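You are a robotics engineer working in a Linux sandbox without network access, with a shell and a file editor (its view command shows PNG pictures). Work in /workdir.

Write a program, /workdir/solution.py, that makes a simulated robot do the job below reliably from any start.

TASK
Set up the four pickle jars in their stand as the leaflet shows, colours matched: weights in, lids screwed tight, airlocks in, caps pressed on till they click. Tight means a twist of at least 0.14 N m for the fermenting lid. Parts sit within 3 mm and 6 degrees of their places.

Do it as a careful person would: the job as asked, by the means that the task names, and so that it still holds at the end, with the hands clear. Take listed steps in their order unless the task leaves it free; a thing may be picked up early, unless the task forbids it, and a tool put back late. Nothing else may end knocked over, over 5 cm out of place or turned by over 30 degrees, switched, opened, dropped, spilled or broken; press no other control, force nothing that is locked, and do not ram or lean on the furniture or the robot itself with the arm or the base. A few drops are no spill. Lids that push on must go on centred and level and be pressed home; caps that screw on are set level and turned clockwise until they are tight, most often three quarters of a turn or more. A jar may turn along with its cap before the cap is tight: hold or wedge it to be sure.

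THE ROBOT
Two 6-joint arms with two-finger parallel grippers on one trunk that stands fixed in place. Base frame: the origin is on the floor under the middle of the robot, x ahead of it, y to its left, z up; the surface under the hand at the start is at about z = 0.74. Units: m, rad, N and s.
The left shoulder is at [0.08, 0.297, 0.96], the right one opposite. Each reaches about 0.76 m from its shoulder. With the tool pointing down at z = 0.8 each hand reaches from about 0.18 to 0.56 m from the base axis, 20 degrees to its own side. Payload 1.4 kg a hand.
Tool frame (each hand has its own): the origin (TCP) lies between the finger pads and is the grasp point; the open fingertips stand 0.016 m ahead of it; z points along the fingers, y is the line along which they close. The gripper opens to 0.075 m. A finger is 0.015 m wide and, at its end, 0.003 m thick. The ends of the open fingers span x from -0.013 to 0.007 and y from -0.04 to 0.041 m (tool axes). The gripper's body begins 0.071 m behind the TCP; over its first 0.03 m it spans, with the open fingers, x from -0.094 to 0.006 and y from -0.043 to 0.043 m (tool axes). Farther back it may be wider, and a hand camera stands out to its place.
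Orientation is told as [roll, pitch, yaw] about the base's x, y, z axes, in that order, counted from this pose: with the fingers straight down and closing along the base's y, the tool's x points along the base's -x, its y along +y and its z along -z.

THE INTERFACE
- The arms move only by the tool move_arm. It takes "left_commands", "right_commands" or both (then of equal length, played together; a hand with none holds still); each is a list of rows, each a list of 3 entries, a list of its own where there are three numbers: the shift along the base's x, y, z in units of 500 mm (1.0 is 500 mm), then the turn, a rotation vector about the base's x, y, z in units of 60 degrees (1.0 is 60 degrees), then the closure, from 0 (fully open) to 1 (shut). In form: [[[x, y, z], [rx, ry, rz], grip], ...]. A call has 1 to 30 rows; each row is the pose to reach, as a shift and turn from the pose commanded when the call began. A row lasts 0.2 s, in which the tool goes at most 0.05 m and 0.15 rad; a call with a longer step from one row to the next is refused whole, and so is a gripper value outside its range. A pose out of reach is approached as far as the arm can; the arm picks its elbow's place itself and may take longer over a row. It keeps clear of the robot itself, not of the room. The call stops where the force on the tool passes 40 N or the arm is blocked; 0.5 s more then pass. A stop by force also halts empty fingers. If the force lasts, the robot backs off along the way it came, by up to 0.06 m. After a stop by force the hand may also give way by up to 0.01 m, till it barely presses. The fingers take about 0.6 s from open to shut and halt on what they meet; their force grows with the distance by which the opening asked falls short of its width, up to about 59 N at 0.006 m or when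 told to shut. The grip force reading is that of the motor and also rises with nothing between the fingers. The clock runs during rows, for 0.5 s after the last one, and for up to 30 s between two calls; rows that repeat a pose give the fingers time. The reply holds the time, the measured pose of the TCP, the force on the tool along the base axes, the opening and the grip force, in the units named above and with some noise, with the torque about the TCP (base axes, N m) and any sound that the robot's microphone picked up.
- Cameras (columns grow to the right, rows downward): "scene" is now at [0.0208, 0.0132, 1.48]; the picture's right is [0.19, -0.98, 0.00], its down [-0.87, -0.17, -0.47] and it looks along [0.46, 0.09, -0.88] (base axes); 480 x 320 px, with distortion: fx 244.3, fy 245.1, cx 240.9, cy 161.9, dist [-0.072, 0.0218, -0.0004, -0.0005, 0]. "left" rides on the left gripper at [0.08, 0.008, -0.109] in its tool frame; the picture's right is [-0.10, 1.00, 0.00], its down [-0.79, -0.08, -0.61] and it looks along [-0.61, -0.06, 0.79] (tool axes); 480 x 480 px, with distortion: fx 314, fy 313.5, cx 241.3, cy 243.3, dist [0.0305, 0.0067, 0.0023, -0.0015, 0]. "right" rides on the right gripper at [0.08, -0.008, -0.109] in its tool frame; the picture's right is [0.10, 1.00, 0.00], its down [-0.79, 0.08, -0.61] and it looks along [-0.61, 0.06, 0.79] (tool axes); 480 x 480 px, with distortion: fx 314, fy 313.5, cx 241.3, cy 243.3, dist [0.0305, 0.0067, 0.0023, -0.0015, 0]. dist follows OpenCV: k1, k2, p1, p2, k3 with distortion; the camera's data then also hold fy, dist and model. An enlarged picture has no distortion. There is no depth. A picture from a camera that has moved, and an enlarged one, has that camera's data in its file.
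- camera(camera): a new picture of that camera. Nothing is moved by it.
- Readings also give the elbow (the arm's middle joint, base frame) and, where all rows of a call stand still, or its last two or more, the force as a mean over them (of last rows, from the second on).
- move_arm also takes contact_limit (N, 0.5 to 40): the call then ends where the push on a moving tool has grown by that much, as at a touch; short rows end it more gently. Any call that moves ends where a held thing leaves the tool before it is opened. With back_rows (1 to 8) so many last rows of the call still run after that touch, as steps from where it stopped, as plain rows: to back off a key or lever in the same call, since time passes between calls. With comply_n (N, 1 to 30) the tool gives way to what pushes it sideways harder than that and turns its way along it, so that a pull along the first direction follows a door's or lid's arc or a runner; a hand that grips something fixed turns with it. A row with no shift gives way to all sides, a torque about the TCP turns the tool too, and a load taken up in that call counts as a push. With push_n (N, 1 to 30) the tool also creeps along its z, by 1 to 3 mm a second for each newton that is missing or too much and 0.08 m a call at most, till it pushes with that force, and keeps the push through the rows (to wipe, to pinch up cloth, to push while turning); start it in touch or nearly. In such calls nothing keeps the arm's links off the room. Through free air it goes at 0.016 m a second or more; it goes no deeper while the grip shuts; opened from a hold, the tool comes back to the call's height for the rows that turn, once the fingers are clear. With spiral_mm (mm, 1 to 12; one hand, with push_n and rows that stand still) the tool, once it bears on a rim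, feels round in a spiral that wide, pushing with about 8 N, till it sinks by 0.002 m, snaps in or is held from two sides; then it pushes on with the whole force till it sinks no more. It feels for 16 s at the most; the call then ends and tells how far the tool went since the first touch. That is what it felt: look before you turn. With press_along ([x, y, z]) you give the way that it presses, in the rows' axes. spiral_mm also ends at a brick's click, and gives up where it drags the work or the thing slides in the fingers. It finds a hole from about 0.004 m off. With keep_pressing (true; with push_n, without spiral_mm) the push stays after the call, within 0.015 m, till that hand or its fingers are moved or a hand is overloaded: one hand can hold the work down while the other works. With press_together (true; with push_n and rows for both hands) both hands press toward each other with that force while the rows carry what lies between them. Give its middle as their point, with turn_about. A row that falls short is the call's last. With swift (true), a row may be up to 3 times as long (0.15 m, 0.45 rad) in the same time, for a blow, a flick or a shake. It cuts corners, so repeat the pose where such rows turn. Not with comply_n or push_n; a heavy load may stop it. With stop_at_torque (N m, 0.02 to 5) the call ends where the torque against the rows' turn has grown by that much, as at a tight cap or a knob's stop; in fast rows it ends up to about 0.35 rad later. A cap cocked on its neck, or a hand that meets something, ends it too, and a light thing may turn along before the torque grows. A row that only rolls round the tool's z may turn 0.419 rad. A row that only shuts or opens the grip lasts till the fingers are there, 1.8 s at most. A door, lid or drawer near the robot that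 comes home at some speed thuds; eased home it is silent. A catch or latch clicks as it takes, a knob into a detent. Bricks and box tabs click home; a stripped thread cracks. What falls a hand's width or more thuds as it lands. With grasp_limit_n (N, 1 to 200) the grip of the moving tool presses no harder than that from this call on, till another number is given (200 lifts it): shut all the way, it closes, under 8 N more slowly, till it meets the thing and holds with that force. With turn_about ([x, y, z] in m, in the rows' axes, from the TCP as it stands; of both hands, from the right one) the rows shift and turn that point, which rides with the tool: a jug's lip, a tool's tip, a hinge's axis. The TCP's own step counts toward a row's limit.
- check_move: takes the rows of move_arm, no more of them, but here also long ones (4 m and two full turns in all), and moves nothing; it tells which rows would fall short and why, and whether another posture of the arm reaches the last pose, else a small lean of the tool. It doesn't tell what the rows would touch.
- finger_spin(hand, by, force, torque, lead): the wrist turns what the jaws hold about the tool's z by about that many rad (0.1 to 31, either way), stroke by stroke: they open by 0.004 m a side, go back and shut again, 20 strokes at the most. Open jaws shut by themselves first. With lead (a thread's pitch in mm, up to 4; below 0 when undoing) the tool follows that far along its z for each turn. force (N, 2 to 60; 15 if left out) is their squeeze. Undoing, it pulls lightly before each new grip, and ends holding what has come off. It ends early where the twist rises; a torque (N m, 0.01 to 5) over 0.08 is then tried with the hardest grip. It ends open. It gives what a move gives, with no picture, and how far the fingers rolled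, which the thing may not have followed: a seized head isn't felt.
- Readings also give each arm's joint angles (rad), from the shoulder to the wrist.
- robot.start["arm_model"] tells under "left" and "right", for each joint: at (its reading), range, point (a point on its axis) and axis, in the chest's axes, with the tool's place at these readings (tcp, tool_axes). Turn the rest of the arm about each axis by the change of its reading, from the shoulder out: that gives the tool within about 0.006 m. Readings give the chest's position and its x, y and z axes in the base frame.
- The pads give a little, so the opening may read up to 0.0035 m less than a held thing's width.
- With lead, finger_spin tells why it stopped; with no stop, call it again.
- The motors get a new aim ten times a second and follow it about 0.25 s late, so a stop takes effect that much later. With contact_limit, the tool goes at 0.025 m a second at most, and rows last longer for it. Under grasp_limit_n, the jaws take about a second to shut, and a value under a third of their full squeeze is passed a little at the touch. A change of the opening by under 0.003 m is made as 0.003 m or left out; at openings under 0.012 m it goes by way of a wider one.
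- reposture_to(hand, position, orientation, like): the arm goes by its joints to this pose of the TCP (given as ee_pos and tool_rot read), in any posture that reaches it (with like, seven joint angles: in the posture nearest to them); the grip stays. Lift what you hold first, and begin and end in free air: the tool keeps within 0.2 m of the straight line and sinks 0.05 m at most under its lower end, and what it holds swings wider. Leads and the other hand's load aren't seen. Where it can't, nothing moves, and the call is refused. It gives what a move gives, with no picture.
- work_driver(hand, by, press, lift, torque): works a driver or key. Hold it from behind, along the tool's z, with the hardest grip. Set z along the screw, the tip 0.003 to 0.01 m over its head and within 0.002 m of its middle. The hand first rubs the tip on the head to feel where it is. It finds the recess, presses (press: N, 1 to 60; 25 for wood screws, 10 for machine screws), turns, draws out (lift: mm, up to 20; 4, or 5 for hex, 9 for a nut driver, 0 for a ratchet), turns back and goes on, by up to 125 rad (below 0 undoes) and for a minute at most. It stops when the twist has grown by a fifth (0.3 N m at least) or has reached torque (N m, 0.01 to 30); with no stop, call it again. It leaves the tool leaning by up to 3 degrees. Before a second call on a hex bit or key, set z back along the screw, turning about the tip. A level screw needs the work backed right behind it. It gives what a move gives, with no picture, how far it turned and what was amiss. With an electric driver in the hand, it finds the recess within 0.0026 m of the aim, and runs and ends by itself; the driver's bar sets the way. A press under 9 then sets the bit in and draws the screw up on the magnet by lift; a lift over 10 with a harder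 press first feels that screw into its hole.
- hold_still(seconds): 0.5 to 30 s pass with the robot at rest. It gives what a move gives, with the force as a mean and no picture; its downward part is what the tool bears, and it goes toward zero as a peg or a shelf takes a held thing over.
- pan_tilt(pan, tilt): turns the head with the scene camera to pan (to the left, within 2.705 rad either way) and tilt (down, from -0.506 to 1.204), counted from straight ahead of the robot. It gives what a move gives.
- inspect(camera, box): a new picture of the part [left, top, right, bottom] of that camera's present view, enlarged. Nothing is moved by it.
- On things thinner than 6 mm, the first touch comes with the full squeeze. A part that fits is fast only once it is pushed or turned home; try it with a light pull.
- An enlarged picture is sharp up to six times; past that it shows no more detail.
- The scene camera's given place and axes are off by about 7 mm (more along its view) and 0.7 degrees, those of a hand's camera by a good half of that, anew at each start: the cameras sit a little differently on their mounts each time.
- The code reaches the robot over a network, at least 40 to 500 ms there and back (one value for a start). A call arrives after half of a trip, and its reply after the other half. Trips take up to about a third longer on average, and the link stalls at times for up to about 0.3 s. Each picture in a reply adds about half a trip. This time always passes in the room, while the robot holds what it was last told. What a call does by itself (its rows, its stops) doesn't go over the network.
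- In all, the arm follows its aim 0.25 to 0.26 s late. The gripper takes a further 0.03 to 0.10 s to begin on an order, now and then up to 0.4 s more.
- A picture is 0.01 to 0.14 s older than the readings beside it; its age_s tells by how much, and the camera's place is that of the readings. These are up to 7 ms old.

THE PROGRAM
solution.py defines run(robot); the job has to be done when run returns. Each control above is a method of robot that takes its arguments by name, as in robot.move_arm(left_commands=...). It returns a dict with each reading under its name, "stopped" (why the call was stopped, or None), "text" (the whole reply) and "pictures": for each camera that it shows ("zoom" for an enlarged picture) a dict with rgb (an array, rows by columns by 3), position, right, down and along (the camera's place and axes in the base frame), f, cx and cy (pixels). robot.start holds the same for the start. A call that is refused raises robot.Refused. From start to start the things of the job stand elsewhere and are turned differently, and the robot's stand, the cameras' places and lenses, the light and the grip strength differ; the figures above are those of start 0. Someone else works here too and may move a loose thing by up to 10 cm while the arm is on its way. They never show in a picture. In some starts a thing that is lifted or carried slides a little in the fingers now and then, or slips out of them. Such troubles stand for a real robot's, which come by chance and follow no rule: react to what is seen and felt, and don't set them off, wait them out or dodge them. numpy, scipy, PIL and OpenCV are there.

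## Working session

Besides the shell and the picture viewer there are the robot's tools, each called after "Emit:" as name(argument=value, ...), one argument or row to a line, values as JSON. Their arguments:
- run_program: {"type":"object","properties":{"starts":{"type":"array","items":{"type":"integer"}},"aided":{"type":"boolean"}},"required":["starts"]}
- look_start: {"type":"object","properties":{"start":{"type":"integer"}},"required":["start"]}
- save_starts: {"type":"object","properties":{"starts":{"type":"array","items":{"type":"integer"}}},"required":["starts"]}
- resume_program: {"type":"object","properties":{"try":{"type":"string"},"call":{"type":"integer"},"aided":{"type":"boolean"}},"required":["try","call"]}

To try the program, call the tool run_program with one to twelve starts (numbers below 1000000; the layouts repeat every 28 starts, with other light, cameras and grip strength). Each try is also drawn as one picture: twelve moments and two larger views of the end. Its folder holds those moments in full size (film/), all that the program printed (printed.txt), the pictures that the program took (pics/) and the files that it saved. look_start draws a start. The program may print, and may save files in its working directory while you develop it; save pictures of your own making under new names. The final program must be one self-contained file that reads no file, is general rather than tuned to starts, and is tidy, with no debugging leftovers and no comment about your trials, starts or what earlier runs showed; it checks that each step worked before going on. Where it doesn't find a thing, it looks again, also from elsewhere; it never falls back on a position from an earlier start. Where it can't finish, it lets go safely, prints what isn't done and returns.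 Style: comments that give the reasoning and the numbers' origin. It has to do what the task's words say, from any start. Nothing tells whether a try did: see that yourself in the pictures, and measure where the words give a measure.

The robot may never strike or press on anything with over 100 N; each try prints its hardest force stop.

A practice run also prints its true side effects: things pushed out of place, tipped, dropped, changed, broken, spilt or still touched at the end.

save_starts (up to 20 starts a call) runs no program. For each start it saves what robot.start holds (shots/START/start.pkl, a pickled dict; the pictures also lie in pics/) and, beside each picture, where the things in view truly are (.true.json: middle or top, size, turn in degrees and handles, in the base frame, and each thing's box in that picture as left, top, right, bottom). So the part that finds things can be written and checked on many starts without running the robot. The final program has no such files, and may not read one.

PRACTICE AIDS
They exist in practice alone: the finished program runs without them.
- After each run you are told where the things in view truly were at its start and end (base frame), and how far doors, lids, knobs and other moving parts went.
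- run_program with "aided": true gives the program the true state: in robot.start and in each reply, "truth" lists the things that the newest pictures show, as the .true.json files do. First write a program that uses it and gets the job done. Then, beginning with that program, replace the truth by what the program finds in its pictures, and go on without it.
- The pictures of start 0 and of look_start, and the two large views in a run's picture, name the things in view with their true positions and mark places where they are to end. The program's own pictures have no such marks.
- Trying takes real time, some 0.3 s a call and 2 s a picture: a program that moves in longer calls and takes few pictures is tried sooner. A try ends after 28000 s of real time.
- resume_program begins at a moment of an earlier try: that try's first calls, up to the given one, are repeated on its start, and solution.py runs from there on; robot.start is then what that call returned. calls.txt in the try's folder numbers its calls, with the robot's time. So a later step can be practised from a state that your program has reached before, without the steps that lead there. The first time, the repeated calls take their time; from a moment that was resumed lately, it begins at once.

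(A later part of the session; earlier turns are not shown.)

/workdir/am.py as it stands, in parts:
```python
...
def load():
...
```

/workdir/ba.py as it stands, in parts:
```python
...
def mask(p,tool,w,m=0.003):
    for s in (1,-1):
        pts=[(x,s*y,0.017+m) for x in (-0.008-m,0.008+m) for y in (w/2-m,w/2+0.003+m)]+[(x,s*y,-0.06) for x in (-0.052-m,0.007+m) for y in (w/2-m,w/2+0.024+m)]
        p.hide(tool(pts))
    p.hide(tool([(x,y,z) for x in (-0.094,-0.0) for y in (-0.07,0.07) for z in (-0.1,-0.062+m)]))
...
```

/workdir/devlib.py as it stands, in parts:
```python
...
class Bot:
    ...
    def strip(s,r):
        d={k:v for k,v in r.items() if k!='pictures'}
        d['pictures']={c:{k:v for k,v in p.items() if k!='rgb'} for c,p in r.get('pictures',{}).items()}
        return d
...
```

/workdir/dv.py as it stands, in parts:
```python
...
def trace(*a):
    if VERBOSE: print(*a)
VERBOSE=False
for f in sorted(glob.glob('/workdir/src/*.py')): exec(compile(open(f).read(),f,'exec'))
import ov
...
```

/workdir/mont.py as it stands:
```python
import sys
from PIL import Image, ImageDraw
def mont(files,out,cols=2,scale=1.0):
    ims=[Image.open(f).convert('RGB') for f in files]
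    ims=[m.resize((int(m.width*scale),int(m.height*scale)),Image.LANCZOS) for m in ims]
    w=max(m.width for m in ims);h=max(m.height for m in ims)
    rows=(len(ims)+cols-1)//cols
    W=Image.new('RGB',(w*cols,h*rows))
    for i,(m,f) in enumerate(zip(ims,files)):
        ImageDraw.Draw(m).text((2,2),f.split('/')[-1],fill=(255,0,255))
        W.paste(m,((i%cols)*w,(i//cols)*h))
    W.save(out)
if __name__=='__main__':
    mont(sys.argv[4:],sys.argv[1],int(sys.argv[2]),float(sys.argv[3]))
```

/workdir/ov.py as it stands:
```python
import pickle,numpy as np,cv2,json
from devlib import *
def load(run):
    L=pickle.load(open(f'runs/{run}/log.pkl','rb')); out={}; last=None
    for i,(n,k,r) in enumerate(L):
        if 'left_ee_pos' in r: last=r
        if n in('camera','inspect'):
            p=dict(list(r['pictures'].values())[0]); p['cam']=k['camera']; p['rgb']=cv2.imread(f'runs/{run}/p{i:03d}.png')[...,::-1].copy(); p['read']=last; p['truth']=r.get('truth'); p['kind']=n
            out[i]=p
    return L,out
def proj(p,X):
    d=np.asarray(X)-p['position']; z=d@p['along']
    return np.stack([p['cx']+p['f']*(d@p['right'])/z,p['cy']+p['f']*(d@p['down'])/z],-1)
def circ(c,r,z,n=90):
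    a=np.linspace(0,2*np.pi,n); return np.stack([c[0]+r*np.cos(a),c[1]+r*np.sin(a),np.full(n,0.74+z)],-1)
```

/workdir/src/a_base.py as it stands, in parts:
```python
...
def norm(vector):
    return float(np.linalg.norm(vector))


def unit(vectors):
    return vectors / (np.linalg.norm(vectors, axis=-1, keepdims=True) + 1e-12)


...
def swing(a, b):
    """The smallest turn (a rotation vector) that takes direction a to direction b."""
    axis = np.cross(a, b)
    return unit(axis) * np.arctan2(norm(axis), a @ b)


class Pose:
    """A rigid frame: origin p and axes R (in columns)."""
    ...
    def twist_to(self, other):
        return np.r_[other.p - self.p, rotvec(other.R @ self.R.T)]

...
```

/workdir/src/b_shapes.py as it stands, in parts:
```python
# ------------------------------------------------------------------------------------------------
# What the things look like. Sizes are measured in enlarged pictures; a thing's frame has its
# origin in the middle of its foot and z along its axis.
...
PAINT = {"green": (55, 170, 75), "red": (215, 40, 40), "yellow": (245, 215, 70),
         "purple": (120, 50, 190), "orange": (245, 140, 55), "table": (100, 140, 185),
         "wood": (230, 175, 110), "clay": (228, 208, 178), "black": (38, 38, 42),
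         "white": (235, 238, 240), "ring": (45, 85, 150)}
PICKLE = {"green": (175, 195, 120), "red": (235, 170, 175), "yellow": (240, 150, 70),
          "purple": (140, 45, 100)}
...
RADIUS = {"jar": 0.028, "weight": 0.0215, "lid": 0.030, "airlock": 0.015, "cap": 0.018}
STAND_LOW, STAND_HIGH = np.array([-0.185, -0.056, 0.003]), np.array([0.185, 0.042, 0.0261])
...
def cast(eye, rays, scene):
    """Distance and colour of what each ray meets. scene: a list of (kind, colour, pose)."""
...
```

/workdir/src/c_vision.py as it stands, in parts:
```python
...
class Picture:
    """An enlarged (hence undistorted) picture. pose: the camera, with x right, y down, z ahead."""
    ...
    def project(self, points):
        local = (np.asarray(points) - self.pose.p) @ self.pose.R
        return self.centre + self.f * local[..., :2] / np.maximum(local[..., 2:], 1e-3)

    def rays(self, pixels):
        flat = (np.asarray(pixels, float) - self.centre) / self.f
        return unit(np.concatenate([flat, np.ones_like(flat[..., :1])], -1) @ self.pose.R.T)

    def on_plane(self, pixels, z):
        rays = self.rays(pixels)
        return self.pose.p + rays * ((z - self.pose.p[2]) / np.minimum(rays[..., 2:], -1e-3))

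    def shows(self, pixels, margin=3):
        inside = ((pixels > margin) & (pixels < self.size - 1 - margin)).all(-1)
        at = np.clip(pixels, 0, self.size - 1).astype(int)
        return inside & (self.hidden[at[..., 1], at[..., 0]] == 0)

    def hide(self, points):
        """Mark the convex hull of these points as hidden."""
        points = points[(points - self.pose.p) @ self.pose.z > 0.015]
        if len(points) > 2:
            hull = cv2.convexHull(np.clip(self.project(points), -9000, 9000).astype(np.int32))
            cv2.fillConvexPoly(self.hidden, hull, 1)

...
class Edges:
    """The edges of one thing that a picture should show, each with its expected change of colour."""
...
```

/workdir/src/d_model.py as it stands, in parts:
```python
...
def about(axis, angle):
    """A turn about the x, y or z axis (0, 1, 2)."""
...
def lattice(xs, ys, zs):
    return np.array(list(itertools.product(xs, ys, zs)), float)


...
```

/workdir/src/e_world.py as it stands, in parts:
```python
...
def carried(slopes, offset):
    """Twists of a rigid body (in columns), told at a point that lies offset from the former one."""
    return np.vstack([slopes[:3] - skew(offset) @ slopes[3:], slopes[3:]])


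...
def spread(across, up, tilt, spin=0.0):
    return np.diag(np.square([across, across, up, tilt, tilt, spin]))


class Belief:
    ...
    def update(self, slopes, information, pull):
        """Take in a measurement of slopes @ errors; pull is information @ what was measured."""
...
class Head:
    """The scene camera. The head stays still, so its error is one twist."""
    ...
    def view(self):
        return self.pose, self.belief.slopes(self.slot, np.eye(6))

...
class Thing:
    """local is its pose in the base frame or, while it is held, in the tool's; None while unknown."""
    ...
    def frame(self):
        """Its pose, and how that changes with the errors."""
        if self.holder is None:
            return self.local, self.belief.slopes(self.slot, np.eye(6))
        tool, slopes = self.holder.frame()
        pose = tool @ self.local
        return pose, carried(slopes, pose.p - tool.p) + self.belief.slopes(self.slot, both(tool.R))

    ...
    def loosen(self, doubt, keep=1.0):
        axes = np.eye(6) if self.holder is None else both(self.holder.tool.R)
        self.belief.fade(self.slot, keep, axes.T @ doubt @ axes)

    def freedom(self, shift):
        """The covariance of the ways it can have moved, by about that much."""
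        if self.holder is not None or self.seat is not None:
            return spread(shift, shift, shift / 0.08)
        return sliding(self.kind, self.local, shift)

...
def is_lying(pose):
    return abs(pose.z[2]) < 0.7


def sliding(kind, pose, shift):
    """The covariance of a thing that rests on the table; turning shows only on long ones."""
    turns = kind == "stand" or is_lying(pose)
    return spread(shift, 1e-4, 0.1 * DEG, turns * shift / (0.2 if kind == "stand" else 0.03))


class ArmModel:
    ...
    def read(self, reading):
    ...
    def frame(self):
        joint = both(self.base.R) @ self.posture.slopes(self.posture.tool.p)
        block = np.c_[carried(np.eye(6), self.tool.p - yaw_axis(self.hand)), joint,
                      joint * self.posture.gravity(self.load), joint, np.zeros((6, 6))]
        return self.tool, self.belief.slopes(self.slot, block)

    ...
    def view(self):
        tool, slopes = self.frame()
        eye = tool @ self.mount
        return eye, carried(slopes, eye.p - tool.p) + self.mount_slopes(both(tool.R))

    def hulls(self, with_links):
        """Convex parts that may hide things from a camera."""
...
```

```bash
cd /workdir; cat > src/f_survey.py <<'E'


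# ------------------------------------------------------------------------------------------------
# Looking: finding things that are not yet known, and measuring those that are.
# ------------------------------------------------------------------------------------------------

SEEN, FOUND = 0.42, 0.55  # shares of its edges that confirm a known thing, and that prove a new one
# For each kind: the height and the radius of the patch of colour that hints at it.
HINT = {"jar": (0.07, 0.02), "lid": (0.016, 0.028), "weight": (0.009, 0.018), "airlock": (0.046, 0.011),
        "cap": (0.013, 0.015)}


def likeness(rgb, paint, hue=0.05, light=0.35):
    """From 0 to 1: how near each pixel is to a paint, in its shares of red, green and blue, and in brightness."""
    rgb, paint = rgb.astype(np.float32) + 4, np.array(paint, np.float32) + 4
    total = rgb.sum(-1)
    shares = np.square(rgb / total[..., None] - paint / paint.sum()).sum(-1)
    return np.exp(-0.5 * (shares / hue ** 2 + np.square(np.log(total / paint.sum()) / light)))


def disc(radius):
    return cv2.getStructuringElement(cv2.MORPH_ELLIPSE, (2 * int(radius) + 1,) * 2)


def largest_patch(mask):
    count, labels, stats, _ = cv2.connectedComponentsWithStats(mask.astype(np.uint8))
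    return labels == (1 + np.argmax(stats[1:, cv2.CC_STAT_AREA]) if count > 1 else -1)


def pixels_of(mask):
    return np.argwhere(mask)[:, ::-1]


def lying(point, heading, kind):
    """The pose of a thing on its side, with its middle over point and its top toward heading."""
    R = about(2, heading) @ about(1, np.pi / 2)
    return Pose(np.r_[point[:2], TABLE_Z + RADIUS[kind]] - R[:, 2] * HEIGHT[kind] / 2, R)


class Block:
    """An obstacle: a rectangle (middle, heading, half sides), widened by radius, solid up to top."""

    def __init__(self, middle, heading, half, top, radius=0.0):
        self.middle, self.heading, self.half = np.array(middle[:2], float), heading, np.array(half, float)
        self.top, self.radius = top, radius

    @classmethod
    def around(cls, points, top):
        middle, sides, angle = cv2.minAreaRect(points[:, :2].astype(np.float32))
        return cls(middle, angle * DEG, np.array(sides) / 2, top)

    def outside(self, points):
        """How far the points lie outside it, seen from above; negative within."""
        over = np.abs((np.asarray(points)[..., :2] - self.middle) @ about(2, self.heading)[:2, :2]) - self.half
        return np.linalg.norm(np.maximum(over, 0), axis=-1) + np.minimum(over.max(-1), 0) - self.radius


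class World:
    def __init__(self, robot, arm_type):
        self.robot, self.belief = robot, Belief()
        self.arms = {hand: arm_type(self, hand, robot.start) for hand in SIDE}
        self.stand = Thing(self.belief, "stand")
        self.things = [self.stand] + [Thing(self.belief, kind, colour if kind in ("jar", "lid") else None)
                                      for kind in HEIGHT for colour in COLOURS]
        self.head = self.leaflet = None
        self.table = Block((0.58, 0), 0, (0.25, 0.5), TABLE_Z)  # a first, small guess, until it is seen
        self.fixtures = []

    def known(self, kind=None):
        return [thing for thing in self.things if thing.local is not None and kind in (None, thing.kind)]

    def scene(self, without=None):
        return [(thing.kind, thing.colour, thing.pose) for thing in self.known() if thing is not without]

    def enlarge(self, camera, box):
        return self.robot.inspect(camera=camera.hand, box=box)["pictures"]["zoom"]

    def prepare(self, data, camera):
        """Mark where the robot hides the view, and even out the light by the table's colour."""
        picture = Picture(data)
        picture.pose = camera.view()[0]
        for arm in self.arms.values():
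            for hull in arm.hulls(arm is not camera):
                picture.hide(hull)
        grid = lattice(np.arange(8, picture.size[0], 12), np.arange(8, picture.size[1], 12), [0])[:, :2].astype(int)
        grid = grid[picture.shows(grid) & (self.table.outside(picture.on_plane(grid, TABLE_Z)) < -0.02)]
        colours = picture.rgb[grid[:, 1], grid[:, 0]].astype(float)
        colours = colours[colours[:, 2] > 1.15 * colours[:, 0]]
        if len(colours) > 60:
            camera.gain = np.clip(PAINT["table"] / np.median(colours, axis=0), 0.5, 2.5)
        picture.rgb = np.clip(picture.rgb * camera.gain, 0, 255).astype(np.uint8)
        return picture

    def panorama(self):
        """The table in six enlarged pictures, joined into one."""
        head = self.head
        f, centre, size = 2.9 * head.f, np.array([800.0, 340.0]), (1600, 690)
        joined, filled = np.zeros(size[::-1] + (3,), np.uint8), np.zeros(size[::-1], bool)
        for left, top in itertools.product((8, 162, 316), (58, 166)):
            data = self.enlarge(head, [left, top, left + 162, top + 110])
            scale = f / data["f"]
            move = np.c_[scale * np.eye(2), centre - scale * np.array([data["cx"], data["cy"]])]
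            tile = np.dstack([data["rgb"][..., :3], np.full(data["rgb"].shape[:2], 255, np.uint8)])
            tile = cv2.warpAffine(tile, move, size)
            whole = tile[..., 3] == 255
            joined[whole], filled = tile[whole, :3], filled | whole
        picture = self.prepare(dict(data, rgb=joined, f=f, cx=centre[0], cy=centre[1]), head)
        picture.hidden[~filled] = 1
        return picture

    def measure(self, picture, camera, thing, slack=0.003):
        """Fit a known thing and learn from it. True if seen, False if surely not there, else None."""
        eye, eye_slopes = camera.view()
        picture.pose = eye
        pose, slopes = thing.frame()
        distance = (thing.middle - eye.p) @ eye.z
        slopes = slopes - carried(eye_slopes, pose.p - eye.p)
        # No fit is trusted beyond 0.15 mm plus a quarter of a pixel.
        floor = 1.5e-4 + 0.25 * distance / picture.f
        floor = np.diag([floor] * 3 + [floor / (0.15 if thing is self.stand else 0.03)] * 3) ** 2
        expected = slopes @ self.belief.cov @ slopes.T + floor
        prior = 2 * expected + thing.freedom(slack)
        radius = min(70, 2 * np.sqrt(np.trace(prior[:3, :3]) / 2) * picture.f / distance)
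        fit = Fit(picture, thing.kind, thing.colour, pose, self.scene(thing), prior, radius)
        trace("   ", camera.hand, thing, fit.count, round(fit.in_view, 2), round(fit.score, 2), np.round(pose.twist_to(fit.pose) * ([1e3] * 3 + [57] * 3), 1))
        if fit.count < 20 or fit.score < SEEN:
            clear = fit.in_view > 0.7 and fit.count >= 40 and self.unhidden(eye, thing)
            return False if clear else None
        pull = fit.information @ pose.twist_to(fit.pose) + fit.pull
        jump = np.linalg.solve(np.eye(6) + fit.information @ expected, pull)
        if jump @ expected @ jump > 16:  # more than four sigmas: the thing itself must have shifted
            thing.loosen(thing.freedom(slack))
        blunt = np.linalg.inv(np.eye(6) + fit.information @ floor)
        self.belief.update(slopes, blunt @ fit.information, blunt @ pull)
        return True

    def unhidden(self, eye, thing):
        if thing is self.stand:
            return False
        points = thing.pose(lattice((-0.7, 0.7), (-0.7, 0.7), (0.2, 0.9)) * [RADIUS[thing.kind], RADIUS[thing.kind], HEIGHT[thing.kind]])
        depth = cast(eye.p, unit(points - eye.p), self.scene(thing))[0]
        return np.mean(depth > np.linalg.norm(points - eye.p, axis=1)) > 0.7

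    def observe(self, picture, camera, first=(), most=21):
        """Measure the things in view, the given ones first, then the plainest. Returns each one's verdict."""
        def plainness(thing):
            return norm(thing.middle - picture.pose.p) / RADIUS.get(thing.kind, 0.1)

        def in_view(thing):
            margin = -0.6 * picture.f * RADIUS.get(thing.kind, 0.2) / norm(thing.middle - picture.pose.p)
            pixel = picture.project(thing.middle)
            return ((thing.middle - picture.pose.p) @ picture.pose.z > 0.05
                    and (pixel > margin).all() and (pixel < picture.size - margin).all())

        rest = sorted((thing for thing in self.known() if thing not in first), key=plainness)
        chosen = [thing for thing in list(first) + rest if in_view(thing)][:most]
        return {thing: self.measure(picture, camera, thing) for thing in chosen}

    def map_room(self, picture):
        """The table, the leaflet and the dark rack, by their colours. Walls stand close beyond the table."""
        shown = picture.hidden == 0
        top = largest_patch(cv2.morphologyEx(((likeness(picture.rgb, PAINT["table"], 0.04) > 0.3) & shown)
                                             .astype(np.uint8), cv2.MORPH_OPEN, disc(3)))
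        self.table = Block.around(picture.on_plane(pixels_of(top), TABLE_Z), TABLE_Z)
        everywhere = np.stack(np.meshgrid(*map(np.arange, picture.size)), -1)
        over = (self.table.outside(picture.on_plane(everywhere, TABLE_Z)) < -0.01) & shown
        paper = ((likeness(picture.rgb, PAINT["white"], 0.06) > 0.4) & over).astype(np.uint8)
        paper = largest_patch(cv2.morphologyEx(cv2.morphologyEx(paper, cv2.MORPH_CLOSE, disc(3)), cv2.MORPH_OPEN, disc(14)))
        if paper.sum() > 4000:
            self.leaflet = Block.around(picture.on_plane(pixels_of(paper), TABLE_Z), TABLE_Z + 0.4)
            self.fixtures.append(self.leaflet)
        brown = ((likeness(picture.rgb, PAINT["rack"], 0.06, 0.3) > 0.4) & over).astype(np.uint8)
        brown = cv2.morphologyEx(brown, cv2.MORPH_OPEN, disc(3))
        count, labels, stats, _ = cv2.connectedComponentsWithStats(brown)
        for label in 1 + np.flatnonzero(stats[1:, cv2.CC_STAT_AREA] > 400):
            self.fixtures.append(Block.around(picture.on_plane(pixels_of(labels == label), TABLE_Z + 0.015), TABLE_Z + 0.03))

    def find_stand(self, picture):
        """The wooden board gives its place; the order of the labels tells which way round it is."""
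        wood = (likeness(picture.rgb, PAINT["wood"], 0.04) > 0.4).astype(np.uint8)
        points = picture.on_plane(pixels_of(cv2.morphologyEx(wood, cv2.MORPH_OPEN, disc(2))), TABLE_Z + 0.024)
        points = points[self.table.outside(points) < -0.02, :2]
        if len(points) < 500:
            return
        middle = np.median(points, axis=0)
        for _ in range(4):  # close in on the long strip, leaving out other things of its colour
            near = points[np.linalg.norm(points - middle, axis=1) < 0.2]
            middle = np.median(near, axis=0)
        wood[:] = 0
        fits = []
        for heading in np.arange(0, 360, 6) * DEG:
            local = np.abs((near - middle) @ about(2, heading)[:2, :2])
            fits.append((np.sum(local[:, 1] < 0.05), heading))
        heading = max(fits)[1]
        fits = [Fit(picture, "stand", None, Pose(np.r_[middle, TABLE_Z] + shift * R[:, 0], R), [],
                    spread(0.03, 0.01, DEG, 0.1), 30)
                for R in (about(2, heading + turn) for turn in np.array([-4, 0, 4, 176, 180, 184]) * DEG)
                for shift in (-0.04, 0.0, 0.04)]
        best = max(fits, key=lambda fit: fit.score)
        trace("stand", best.score, best.pose.p)
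        if best.score > SEEN:
            flat = Pose(picture.on_plane(picture.project(best.pose.p), TABLE_Z), rot(swing(best.pose.z, UP)) @ best.pose.R)
            self.stand.put(flat, sliding("stand", flat, 0.03))

    def hints(self, picture, kind, colour):
        """Points of the table over which a patch of this thing's colour lies."""
        paint = PICKLE[colour] if kind == "jar" else PAINT[colour or {"weight": "clay", "cap": "orange"}.get(kind, "white")]
        height, radius = HINT[kind]
        size = radius * picture.f / norm(picture.on_plane(picture.size * [0.5, 0.6], TABLE_Z) - picture.pose.p)
        alike = likeness(picture.rgb, paint, 0.08) * (picture.hidden == 0)
        alike = cv2.GaussianBlur(alike, (0, 0), 0.55 * size)
        peaks = pixels_of((alike > 0.3) & (alike >= cv2.dilate(alike, np.ones((2 * int(size) + 1,) * 2))))
        points = picture.on_plane(peaks[np.argsort(-alike[peaks[:, 1], peaks[:, 0]])], TABLE_Z + height)
        free = self.table.outside(points) < 0.01
        if self.leaflet:
            free &= self.leaflet.outside(points) > -0.03
        return points[free]

    def taken(self, kind, pose):
        middle = pose(UP * HEIGHT[kind] / 2)
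        return any(thing.holder is None and thing is not self.stand and abs(thing.middle[2] - middle[2]) < 0.06
                   and norm((thing.middle - middle)[:2]) < 0.7 * (RADIUS[kind] + RADIUS[thing.kind])
                   for thing in self.known())

    def vacant(self, kind, colour):
        return [thing for thing in self.things if (thing.kind, thing.colour) == (kind, colour) and thing.local is None]

    def search(self, picture, camera):
        """Try each missing thing at each hint, upright and then on its side; the best fits win."""
        for on_side in (False, True):
            found = []
            for kind, colour in dict.fromkeys((t.kind, t.colour) for t in self.things[1:] if t.local is None):
                if on_side and kind not in ("airlock", "jar"):
                    continue
                for point in self.hints(picture, kind, colour)[:14]:
                    guesses = [Pose(np.r_[point[:2], TABLE_Z])]
                    if self.taken(kind, guesses[0]):
                        continue
                    if on_side:
                        point = picture.on_plane(picture.project(point), TABLE_Z + RADIUS[kind])
                        guesses = [lying(point, heading, kind) for heading in np.arange(0, 360, 15) * DEG]
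                    radius = (0.025 if on_side else 0.018) * picture.f / norm(point - picture.pose.p)
                    edges = [Edges(picture, kind, colour, guess, [], 30) for guess in guesses]
                    scores = [each.search(radius)[1] if len(each) > 12 else 0 for each in edges]
                    if max(scores) > 0.3:
                        guess = guesses[int(np.argmax(scores))]
                        prior = sliding(kind, guess, 0.015) + spread(0, 0.004, DEG)
                        found.append((Fit(picture, kind, colour, guess, self.scene(), prior, radius), kind, colour))
            for fit, kind, colour in sorted(found, key=lambda each: -each[0].score):
                trace("  cand", kind, colour, round(fit.score, 2), fit.count, fit.pose.p, on_side, self.taken(kind, fit.pose))
                if fit.score < FOUND or fit.count < 25 or self.taken(kind, fit.pose):
                    continue
                for thing in self.vacant(kind, colour)[:1]:
                    middle = picture.project(fit.pose(UP * HEIGHT[kind] / 2))
                    if on_side:
                        pose = lying(picture.on_plane(middle, TABLE_Z + RADIUS[kind]), np.arctan2(*fit.pose.z[1::-1]), kind)
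                    else:
                        pose = Pose(picture.on_plane(middle, TABLE_Z + HEIGHT[kind] / 2) - UP * HEIGHT[kind] / 2)
                    thing.put(pose, sliding(kind, pose, 0.02))
                    self.measure(picture, camera, thing)
E
sed -i 's/"white": (235, 238, 240), "ring": (45, 85, 150)}/"white": (235, 238, 240), "ring": (45, 85, 150), "rack": (110, 70, 45)}/' src/b_shapes.py
cat > ts.py <<'E'
from dv import *
import dv
class Fake:
    def __init__(s,run):
        s.L,s.P=ov.load(run); s.start=s.L[0][2]
        for c,p in s.start['pictures'].items(): p['rgb']=np.zeros((320 if c=='scene' else 480,480,3),np.uint8)
        s.cam=[i for i,p in s.P.items() if p['cam']=='scene' and p['kind']=='camera'][0]
        s.tiles=iter(range(s.cam+1,s.cam+7))
    def inspect(s,camera,box): return {'pictures':{'zoom':s.P[next(s.tiles)]}}
class A0(ArmModel):
    def __init__(s,w,h,r): super().__init__(w.belief,h,r)
def survey(run):
    R=Fake(run); W=World(R,A0); d=R.P[R.cam]
    for a in W.arms.values(): a.read(d['read'])
    W.head=Head(W.belief,d); t=time.time()
    pic=W.panorama(); W.map_room(pic); W.find_stand(pic)
    if W.stand.local is not None: W.measure(pic,W.head,W.stand)
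    W.search(pic,W.head); v=W.observe(pic,W.head)
    return R,W,pic,v,time.time()-t
def drawW(W,pic):
    im=pic.rgb.copy(); im[pic.hidden>0]//=2
    for b in [W.table]+W.fixtures:
        c=np.c_[b.middle+(np.array([[1,1],[1,-1],[-1,-1],[-1,1]])*b.half)@about(2,b.heading)[:2,:2].T,np.full(4,0.74)]
        cv2.polylines(im,[pic.project(c).astype(np.int32)],True,(255,0,255),1)
    for t in W.known():
        e=Edges(pic,t.kind,t.colour,t.pose,W.scene(t))
        for p in e.pixels: cv2.circle(im,tuple(np.round(p).astype(int)),0,(255,0,0),-1)
    return im
if __name__=='__main__':
    for run in sys.argv[1:]:
        if run=='v': dv.VERBOSE=True; continue
        R,W,pic,v,t=survey(run)
        print(run,round(t,1),'missing',[str(t) for t in W.things if t.local is None],'unconfirmed',[(str(t),x) for t,x in v.items() if not x],'lying',[str(t) for t in W.known() if is_lying(t.pose)],len(W.fixtures))
        cv2.imwrite(f'tmp/s_{run}.png',drawW(W,pic)[...,::-1])
E
python3 ts.py v 009_start21 | cut -c1-150 | head -70
```

```text
stand 0.9704583316968454 [ 0.4868 -0.0055  0.7385]
    scene stand 448 1.0 0.97 [ 0.9 -0.  -1.5  0.4  0.1  0. ]
  cand cap None 1.0 133 [ 0.2885 -0.3728  0.7353] False False
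    scene cap 133 1.0 1.0 [ 3.3 -6.5 -2.   0.8  0.3 -0. ]
  cand lid red 1.0 231 [ 0.3105 -0.0937  0.7373] False False
    scene red lid 231 1.0 1.0 [ 1.8 -5.2 -0.6 -0.2 -0.1 -0. ]
  cand lid yellow 1.0 231 [0.3394 0.0082 0.7414] False False
    scene yellow lid 232 1.0 1.0 [ 0.6 -3.9  0.5  0.3 -0.9 -0. ]
  cand cap None 1.0 126 [ 0.3166 -0.45    0.7361] False False
    scene cap 126 1.0 1.0 [ 3.1 -7.7 -0.8  0.6  0.3 -0. ]
  cand cap None 1.0 131 [ 0.4336 -0.2596  0.7378] False False
    scene cap 131 1.0 0.99 [ 2.5 -4.9 -0.2  0.4  0.4 -0. ]
  cand cap None 0.98 121 [ 0.5118 -0.3714  0.7386] False False
    scene cap 121 1.0 0.99 [ 4.  -5.6  0.1  0.1 -0.4 -0. ]
  cand lid green 0.98 233 [ 0.603  -0.0322  0.7373] False False
    scene green lid 233 1.0 0.98 [ 0.7 -2.2 -0.4 -0.8  0.6  0. ]
  cand weight None 0.96 21 [0.5143 0.1643 0.7398] False False
  cand lid purple 0.96 238 [ 0.5624 -0.2712  0.7374] False False
    scene purple lid 236 1.0 0.96 [ 3.2 -3.5  0.  -0.5  0.1 -0. ]
  cand weight None 0.95 125 [0.3745 0.4554 0.7401] False False
    scene weight 125 1.0 0.95 [-3.3 -3.2 -0.9 -0.3 -0.2  0. ]
  cand weight None 0.93 35 [0.4503 0.1633 0.7393] False False
    scene weight 0 1.0 1.0 [63.6 -0.2  0.1  0.2 -0.2 -0.2]
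  cand weight None 0.92 135 [0.3537 0.3222 0.7397] False False
    scene weight 135 1.0 0.92 [-1.8 -2.  -0.5 -0.5 -0.2  0. ]
  cand weight None 0.92 130 [0.2879 0.3969 0.7405] False False
    scene weight 130 1.0 0.92 [-1.9 -2.3 -0.4 -0.6 -0.3  0. ]
  cand weight None 0.89 146 [0.2657 0.1703 0.7404] False False
  cand jar yellow 0.78 205 [ 0.4627 -0.4872  0.737 ] False False
    scene yellow jar 203 1.0 0.77 [ 3.9 -4.5  0.2  0.  -0.6  0. ]
  cand airlock None 0.75 249 [0.2694 0.07   0.7385] False False
    scene airlock 247 1.0 0.75 [-0.1 -0.7 -0.3 -0.  -0.7 -0. ]
  cand jar red 0.74 212 [0.5986 0.0808 0.7419] False False
    scene red jar 212 1.0 0.73 [-0.7 -0.4  0.5 -0.4 -0.2 -0. ]
  cand airlock None 0.68 187 [0.6824 0.4289 0.7351] False False
    scene airlock 189 1.0 0.69 [-1.6 -0.3 -1.5 -0.2 -0.8  0. ]
  cand airlock None 0.64 214 [0.4961 0.3895 0.7355] False False
    scene airlock 215 1.0 0.63 [-1.   0.  -0.9  0.3 -0.7  0. ]
  cand jar purple 0.57 212 [0.4901 0.2615 0.7401] False False
    scene purple jar 210 1.0 0.56 [-0.6  0.   0.1  0.1 -0.7 -0. ]
  cand cap None 0.55 118 [ 0.5053 -0.5299  0.7402] False False
  cand jar green 0.55 215 [ 0.3418 -0.2454  0.7374] False False
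  cand weight None 0.5 132 [ 0.3738 -0.2727  0.7402] False False
  cand airlock None 0.49 203 [0.615  0.3276 0.7402] False False
  cand lid yellow 0.46 245 [ 0.4721 -0.4995  0.7361] False True
  cand airlock None 0.39 243 [0.3393 0.3139 0.7404] False True
  cand airlock None 0.39 169 [ 0.9109 -0.2808  0.7385] False False
  cand weight None 0.37 120 [0.6561 0.0881 0.7416] False False
  cand airlock None 0.35 248 [0.254 0.168 0.741] False False
  cand airlock None 0.33 239 [0.2762 0.3859 0.7405] False True
  cand airlock None 0.31 221 [0.3527 0.4357 0.7392] False False
  cand jar red 0.3 202 [0.4386 0.1523 0.7409] False True
  cand jar red 0.29 142 [0.4722 0.1484 0.7396] False True
  cand jar green 0.27 204 [0.428  0.1462 0.7398] False True
  cand jar green 0.16 190 [ 0.4527 -0.1581  0.7399] False False
  cand weight None 0.0 0 [0.4541 0.0868 0.74  ] False False
  cand airlock None 0.7 237 [0.61   0.34   0.7522] True False
    scene airlock 238 1.0 0.7 [ 1.5  0.4 -0.5 -0.2  1.7  0.4]
  cand airlock None 0.45 198 [ 0.9144 -0.2827  0.7551] True False
  cand airlock None 0.35 252 [0.7018 0.0111 0.753 ] True False
  cand airlock None 0.34 329 [0.225  0.169  0.7506] True False
  cand airlock None 0.33 240 [ 0.6582 -0.1334  0.7522] True False
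  cand jar green 0.32 214 [ 0.3747 -0.2781  0.7723] True False
  cand airlock None 0.3 264 [0.696  0.0017 0.7525] True False
  cand jar green 0.29 184 [ 0.4314 -0.1678  0.7678] True False
  cand airlock None 0.28 257 [ 0.6872 -0.1577  0.7532] True False
  cand airlock None 0.27 238 [0.3386 0.443  0.7547] True True
    scene stand 448 1.0 0.97 [-0.2  0.   0.6  0.1  0.1  0. ]
    scene red lid 231 1.0 1.0 [ 0.1 -0.  -0.2 -0.1 -0.  -0. ]
    scene yellow lid 232 1.0 1.0 [-0.1  0.   0.3  0.4 -0.9 -0. ]
```

View /workdir/tmp/s_009_start21.png

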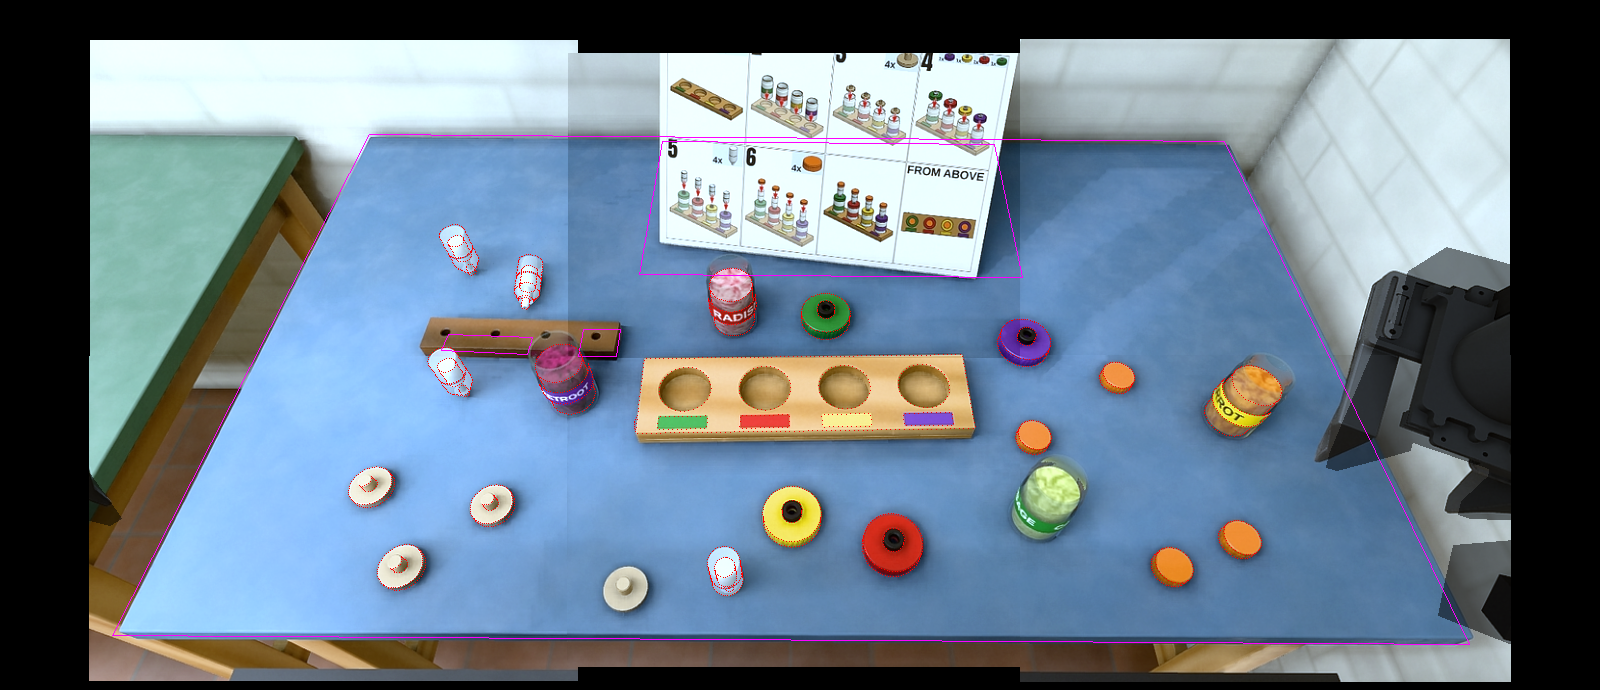

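```bash
cd /workdir; cat > ed.py <<'E'
"""ed.py: replace a whole def/class-method by name. usage: from ed import *; sub(file, old, new); redef(file, new_source)"""
import re
def sub(f,a,b,n=1):
    f='/workdir/src/'+f; s=open(f).read()
    assert s.count(a)>=1,('missing',a[:60]); assert n!=1 or s.count(a)==1,('ambiguous',a[:60])
    open(f,'w').write(s.replace(a,b))
def redef(f,src,after=None):
    """replace each def in src (same indentation) or insert it after def `after`"""
    p='/workdir/src/'+f; s=open(p).read()
    src=src.strip('\n'); ind=re.match(r' *',src).group()
    for part in re.split(r'\n+(?=%s(?:def|class) )'%ind,src):
        name=re.match(r' *(?:def|class) (\w+)',part).group(1)
        def span(n):
            ms=list(re.finditer(r'^%s(?:def|class) %s\b.*\n(?:(?:%s +.*)?\n)*'%(ind,n,ind),s,re.M))
            assert len(ms)<=1,('ambiguous',n)
            return (ms[0].start(),ms[0].start()+len(ms[0].group().rstrip('\n'))) if ms else None
        m=span(name)
        if m: s=s[:m[0]]+part+s[m[1]:]
        else:
            m=span(after); assert m,('no place for',name); s=s[:m[1]]+('\n\n' if ind else '\n\n\n')+part+s[m[1]:]
        after=name
    open(p,'w').write(s)
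def undef(f,name,ind='    '):
    p='/workdir/src/'+f; s=open(p).read()
    s,n=re.subn(r'^%s(?:def|class) %s\b.*\n(?:(?:%s +.*)?\n)*'%(ind,name,ind),'',s,flags=re.M); assert n==1
    open(p,'w').write(s)
E
python3 - <<'E'
from ed import *
redef('f_survey.py','''
    def panorama(self):
        """The table in six enlarged pictures, joined into one."""
        head = self.head
        f, centre, size = 2.9 * head.f, np.array([800.0, 340.0]), (1600, 690)
        joined, filled = np.zeros(size[::-1] + (3,), np.uint8), np.zeros(size[::-1], bool)
        for left, top in itertools.product((8, 162, 316), (58, 166)):
            data = self.enlarge(head, [left, top, left + 162, top + 110])
            tile = self.prepare(data, head)
            move = np.c_[f / tile.f * np.eye(2), centre - f / tile.f * tile.centre]
            tile = cv2.warpAffine(np.dstack([tile.rgb, 255 - 255 * tile.hidden]), move, size)
            whole = tile[..., 3] == 255
            joined[whole], filled = tile[whole, :3], filled | whole
        picture = Picture(dict(data, rgb=joined, f=f, cx=centre[0], cy=centre[1]))
        picture.pose, picture.hidden[~filled] = head.pose, 1
        return picture

    def map_room(self, picture):
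        """The table, and the white leaflet that stands on it."""
        top = (likeness(picture.rgb, PAINT["table"], 0.04) > 0.3).astype(np.uint8)
        top = largest_patch(cv2.morphologyEx(top, cv2.MORPH_OPEN, disc(3)))
        self.table = Block.around(picture.on_plane(pixels_of(top), TABLE_Z), TABLE_Z)
        paper = ((likeness(picture.rgb, PAINT["white"], 0.06) > 0.4) & self.over_table(picture)).astype(np.uint8)
        paper = cv2.morphologyEx(paper, cv2.MORPH_CLOSE, disc(3))
        paper = largest_patch(cv2.morphologyEx(paper, cv2.MORPH_OPEN, np.ones((7, 45))))  # wider than any part
        if paper.sum() > 2000:
            hull = picture.on_plane(cv2.convexHull(pixels_of(paper))[:, 0], TABLE_Z)
            sides = [(a, b) for a, b in zip(hull, np.roll(hull, 1, 0)) if a[0] + b[0] < 2 * hull[:, 0].max() - 0.08]
            a, b = max(sides, key=lambda side: abs(side[0][1] - side[1][1]))  # its foot
            R = rot(swing(EYE[1], (a - b) * np.sign(a[1] - b[1])))
            foot = (hull - a) @ R
            ends = foot[foot[:, 0] < 0.04, 1]
            self.leaflet = Block(a + R @ [0.1, (ends.min() + ends.max()) / 2, 0], np.arctan2(R[1, 0], R[0, 0]),
                                 (0.105, np.ptp(ends) / 2 + 0.01), TABLE_Z + 0.4)

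    def over_table(self, picture):
        everywhere = np.stack(np.meshgrid(*map(np.arange, picture.size)), -1)
        return (self.table.outside(picture.on_plane(everywhere, TABLE_Z)) < -0.01) & (picture.hidden == 0)

    def find_rack(self, picture):
        """The low, dark wooden rack is whatever brown on the table no known thing accounts for."""
        brown = (likeness(picture.rgb, PAINT["rack"], 0.07, 0.45) > 0.4) & self.over_table(picture)
        pixels = pixels_of(cv2.morphologyEx(brown.astype(np.uint8), cv2.MORPH_OPEN, disc(4)))
        points = picture.on_plane(pixels, TABLE_Z + 0.015)
        free = np.isinf(cast(picture.pose.p, picture.rays(pixels), self.scene())[0]) if len(pixels) else []
        for block in filter(None, (self.leaflet, block_of(self.stand))):
            free = free & (block.outside(points) > 0.01)
        if np.sum(free) > 800:
            points = points[free]
            self.rack = Block.around(points[np.linalg.norm(points - np.median(points, axis=0), axis=1) < 0.2], TABLE_Z + 0.03)

    def taken(self, kind, pose):
        """Whether a thing at this pose would lie within a known one."""
        middle = pose(UP * HEIGHT[kind] / 2)
        return any(thing.holder is None and block_of(thing).outside(middle) < 0.5 * RADIUS[kind] for thing in self.known())

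    def try_hint(self, picture, kind, colour, point):
        """The best fit of a thing near a point of the table: upright or, failing that, on its side."""
        pixel = picture.project(point)
        reach = picture.f / norm(point - picture.pose.p)
        guess = Pose(np.r_[point[:2], TABLE_Z])
        fits = [Fit(picture, kind, colour, guess, self.scene(), spread(0.015, 0.003, DEG), 0.018 * reach)]
        if fits[0].score < 0.7 and kind in ("airlock", "jar"):
            point = picture.on_plane(pixel, TABLE_Z + RADIUS[kind])
            guesses = [lying(point, heading, kind) for heading in np.arange(0, 360, 15) * DEG]
            edges = [Edges(picture, kind, colour, guess, [], 24) for guess in guesses]
            scores = np.array([each.search(0.028 * reach)[1] if len(each) > 12 else 0 for each in edges])
            fits += [Fit(picture, kind, colour, guesses[i], self.scene(), spread(0.015, 0.003, DEG, 0.2), 0.028 * reach)
                     for i in np.argsort(-scores)[:3] if scores[i] > 0.35]
        return max(fits, key=lambda fit: fit.score * (fit.count >= 40))

    def search(self, picture, camera):
        """Try the missing things at their hints, tall ones first, since these hide the others."""
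        for kind, colour in dict.fromkeys((thing.kind, thing.colour) for thing in
                                          sorted(self.things[1:], key=lambda thing: -HEIGHT[thing.kind])):
            vacant = [thing for thing in self.things if (thing.kind, thing.colour) == (kind, colour) and thing.local is None]
            if not vacant:
                continue
            points = [point for point in self.hints(picture, kind, colour) if not self.taken(kind, Pose(point))]
            fits = [self.try_hint(picture, kind, colour, point) for point in points[:len(vacant) + 6]]
            for fit in sorted(fits, key=lambda fit: -fit.score):
                trace("  cand", kind, colour, round(fit.score, 2), fit.count, fit.pose.p, is_lying(fit.pose), len(vacant))
                if vacant and fit.score > FOUND[kind] and fit.count >= 40 and not self.taken(kind, fit.pose):
                    middle = picture.project(fit.pose(UP * HEIGHT[kind] / 2))
                    if is_lying(fit.pose):
                        pose = lying(picture.on_plane(middle, TABLE_Z + RADIUS[kind]), np.arctan2(*fit.pose.z[1::-1]), kind)
                    else:
                        pose = Pose(picture.on_plane(middle, TABLE_Z + HEIGHT[kind] / 2) - UP * HEIGHT[kind] / 2)
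                    thing = vacant.pop()
                    thing.put(pose, sliding(kind, pose, 0.02))
                    self.measure(picture, camera, thing)
''')
undef('f_survey.py','vacant')
redef('f_survey.py','''
def block_of(thing):
    pose = thing.pose
    if thing.kind == "stand":
        return Block(pose((STAND_LOW + STAND_HIGH) / 2), np.arctan2(*pose.R[1::-1, 0]), (STAND_HIGH - STAND_LOW)[:2] / 2,
                     TABLE_Z + STAND_HIGH[2])
    height, radius = HEIGHT[thing.kind], RADIUS[thing.kind]
    if is_lying(pose):
        return Block(thing.middle, np.arctan2(*pose.z[1::-1]), (height / 2, radius), thing.middle[2] + radius)
    return Block(thing.middle, 0, (0, 0), pose.p[2] + height, radius)
''',after='Block')
sub('f_survey.py','''SEEN, FOUND = 0.42, 0.55  # shares of its edges that confirm a known thing, and that prove a new one
''','''SEEN = 0.42  # the share of its edges that confirms a known thing; FOUND: that proves a new one
FOUND = {"jar": 0.5, "airlock": 0.52, "lid": 0.65, "weight": 0.65, "cap": 0.65}
''')
sub('f_survey.py','self.head = self.leaflet = None','self.head = self.leaflet = self.rack = None')
sub('f_survey.py','        self.fixtures = []\n','')
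sub('f_survey.py','        wood[:] = 0\n','')
sub('b_shapes.py','"rack": (110, 70, 45)','"rack": (125, 85, 55)')
E
sed -i 's/\[W.table\]+W.fixtures/filter(None,[W.table,W.leaflet,W.rack])/; s/,len(W.fixtures))/,W.rack and W.rack.half,W.leaflet and W.leaflet.half)/; s/W.search(pic,W.head); v=/W.search(pic,W.head); W.find_rack(pic); v=/' ts.py
cat > t4.py <<'E'
from ts import *
import collections
S=collections.defaultdict(list); C=collections.defaultdict(list)
for run in ['009_start%d'%i for i in (2,3,14,17,21,23)]:
    out=[]; dv.trace=lambda *a: out.append(a)
    R,W,pic,v,t=survey(run)
    print(run,round(t,1),'missing',[str(t) for t in W.things if t.local is None],'unconf',[(str(t),x) for t,x in v.items() if not x],'lying',[str(t) for t in W.known() if is_lying(t.pose)],W.rack and W.rack.half,W.leaflet and W.leaflet.half)
    cv2.imwrite(f'tmp/s_{run}.png',drawW(W,pic)[...,::-1])
    for a in out:
        if a[0]=='  cand':
            ok=any(t.kind==a[1] and t.colour==a[2] and norm(t.pose.p-a[5])<0.02 for t in W.known())
            S[(a[1],a[2] if a[1]=='jar' else '',ok)].append(a[3] if a[4]>=40 else 0)
    px=lattice(np.arange(0,1600,2),np.arange(0,690,2),[0])[:,:2].astype(int)
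    d,col=cast(pic.pose.p,pic.rays(px),W.scene()); m=np.isfinite(d)
    for c,a in zip(np.round(col[m]).astype(int),pic.rgb[px[m,1],px[m,0]]): C[tuple(c.tolist())].append(a)
for k in sorted(S,key=str): print(k,np.sort(S[k])[:6] if k[2] else np.sort(S[k])[::-1][:6])
for k in C:
    if len(C[k])>250: print(k,len(C[k]),np.median(C[k],0))
E
python3 t4.py
```

```text
009_start2 4.2 missing ['airlock', 'airlock', 'airlock', 'airlock'] unconf [] lying [] [0.0208 0.1148] [0.105  0.2285]
009_start3 4.1 missing ['weight', 'weight', 'weight', 'yellow lid', 'airlock', 'airlock', 'airlock', 'airlock', 'cap', 'cap'] unconf [] lying [] [0.0199 0.1133] [0.105  0.2227]
009_start14 4.7 missing ['airlock', 'airlock', 'airlock', 'airlock'] unconf [] lying [] [0.1128 0.0216] [0.105  0.2236]
009_start17 3.8 missing ['yellow jar', 'weight', 'yellow lid', 'airlock', 'airlock', 'airlock', 'airlock', 'cap', 'cap', 'cap', 'cap'] unconf [] lying [] [0.1147 0.0258] [0.105  0.2206]
009_start21 4.5 missing ['airlock', 'airlock', 'airlock', 'airlock'] unconf [] lying [] [0.0259 0.1149] [0.105 0.223]
009_start23 3.6 missing ['yellow jar', 'red lid', 'yellow lid', 'airlock', 'airlock', 'airlock', 'airlock', 'cap'] unconf [] lying [] [0.027  0.1147] [0.105  0.2231]
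('airlock', '', False) [0.51 0.51 0.48 0.46 0.45 0.44]
('cap', '', False) [0.4  0.18 0.   0.   0.   0.  ]
('cap', '', True) [0.9  0.95 0.96 0.99 1.   1.  ]
('jar', 'green', False) [0.43 0.39 0.37 0.34 0.33 0.31]
('jar', 'green', True) [0.53 0.59 0.64 0.65 0.71 0.73]
('jar', 'purple', True) [0.51 0.53 0.57 0.76 0.77 0.85]
('jar', 'red', False) [0.57 0.34 0.17 0.17 0.15 0.13]
('jar', 'red', True) [0.62 0.7  0.71 0.76 0.79 0.81]
('jar', 'yellow', False) [0.43 0.39 0.35 0.35 0.27 0.24]
('jar', 'yellow', True) [0.78 0.81 0.87 0.91]
('lid', '', False) [0.49]
('lid', '', True) [0.89 0.91 0.93 0.95 0.97 0.97]
('weight', '', False) [0.55 0.36 0.35 0.33 0.33 0.32]
('weight', '', True) [0.83 0.85 0.86 0.87 0.88 0.88]
(140, 45, 100) 1730 [127.  66. 103.]
(95, 31, 68) 1210 [71. 57. 77.]
(96, 40, 152) 769 [ 77.  52. 132.]
(235, 170, 175) 1250 [211. 173. 181.]
(160, 116, 119) 1131 [129. 102. 109.]
(172, 32, 32) 709 [151.  69.  67.]
(228, 208, 178) 4021 [182. 184. 174.]
(155, 141, 121) 836 [104. 104.  97.]
(245, 215, 70) 1880 [229. 216.  97.]
(38, 38, 42) 1019 [33. 32. 30.]
(26, 26, 29) 280 [24. 15. 12.]
(230, 175, 110) 16158 [212. 174. 129.]
(156, 119, 75) 3767 [133. 111.  77.]
(55, 170, 75) 2822 [ 62. 151.  84.]
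(184, 140, 88) 7673 [160. 128.  76.]
(215, 40, 40) 2661 [187.  43.  31.]
(37, 116, 51) 361 [24. 89. 56.]
(120, 50, 190) 2752 [107.  71. 182.]
(245, 140, 55) 2415 [238. 144.  67.]
(167, 95, 37) 692 [165.  98.  36.]
(146, 27, 27) 345 [116.  24.  31.]
(82, 34, 129) 386 [ 61.   41.  125.5]
(119, 133, 82) 1263 [125. 154. 120.]
(44, 136, 60) 784 [ 65. 143.  81.]
(175, 195, 120) 1649 [188. 217. 150.]
(163, 102, 48) 952 [156. 116.  77.]
(196, 172, 56) 584 [215. 202.  41.]
(240, 150, 70) 1106 [223. 158.  86.]
```

```bash
cd /workdir; python3 mont.py tmp/m.png 2 0.5 tmp/s_009_start17.png tmp/s_009_start3.png tmp/s_009_start23.png tmp/s_009_start2.png
```

```text
(no output)
```

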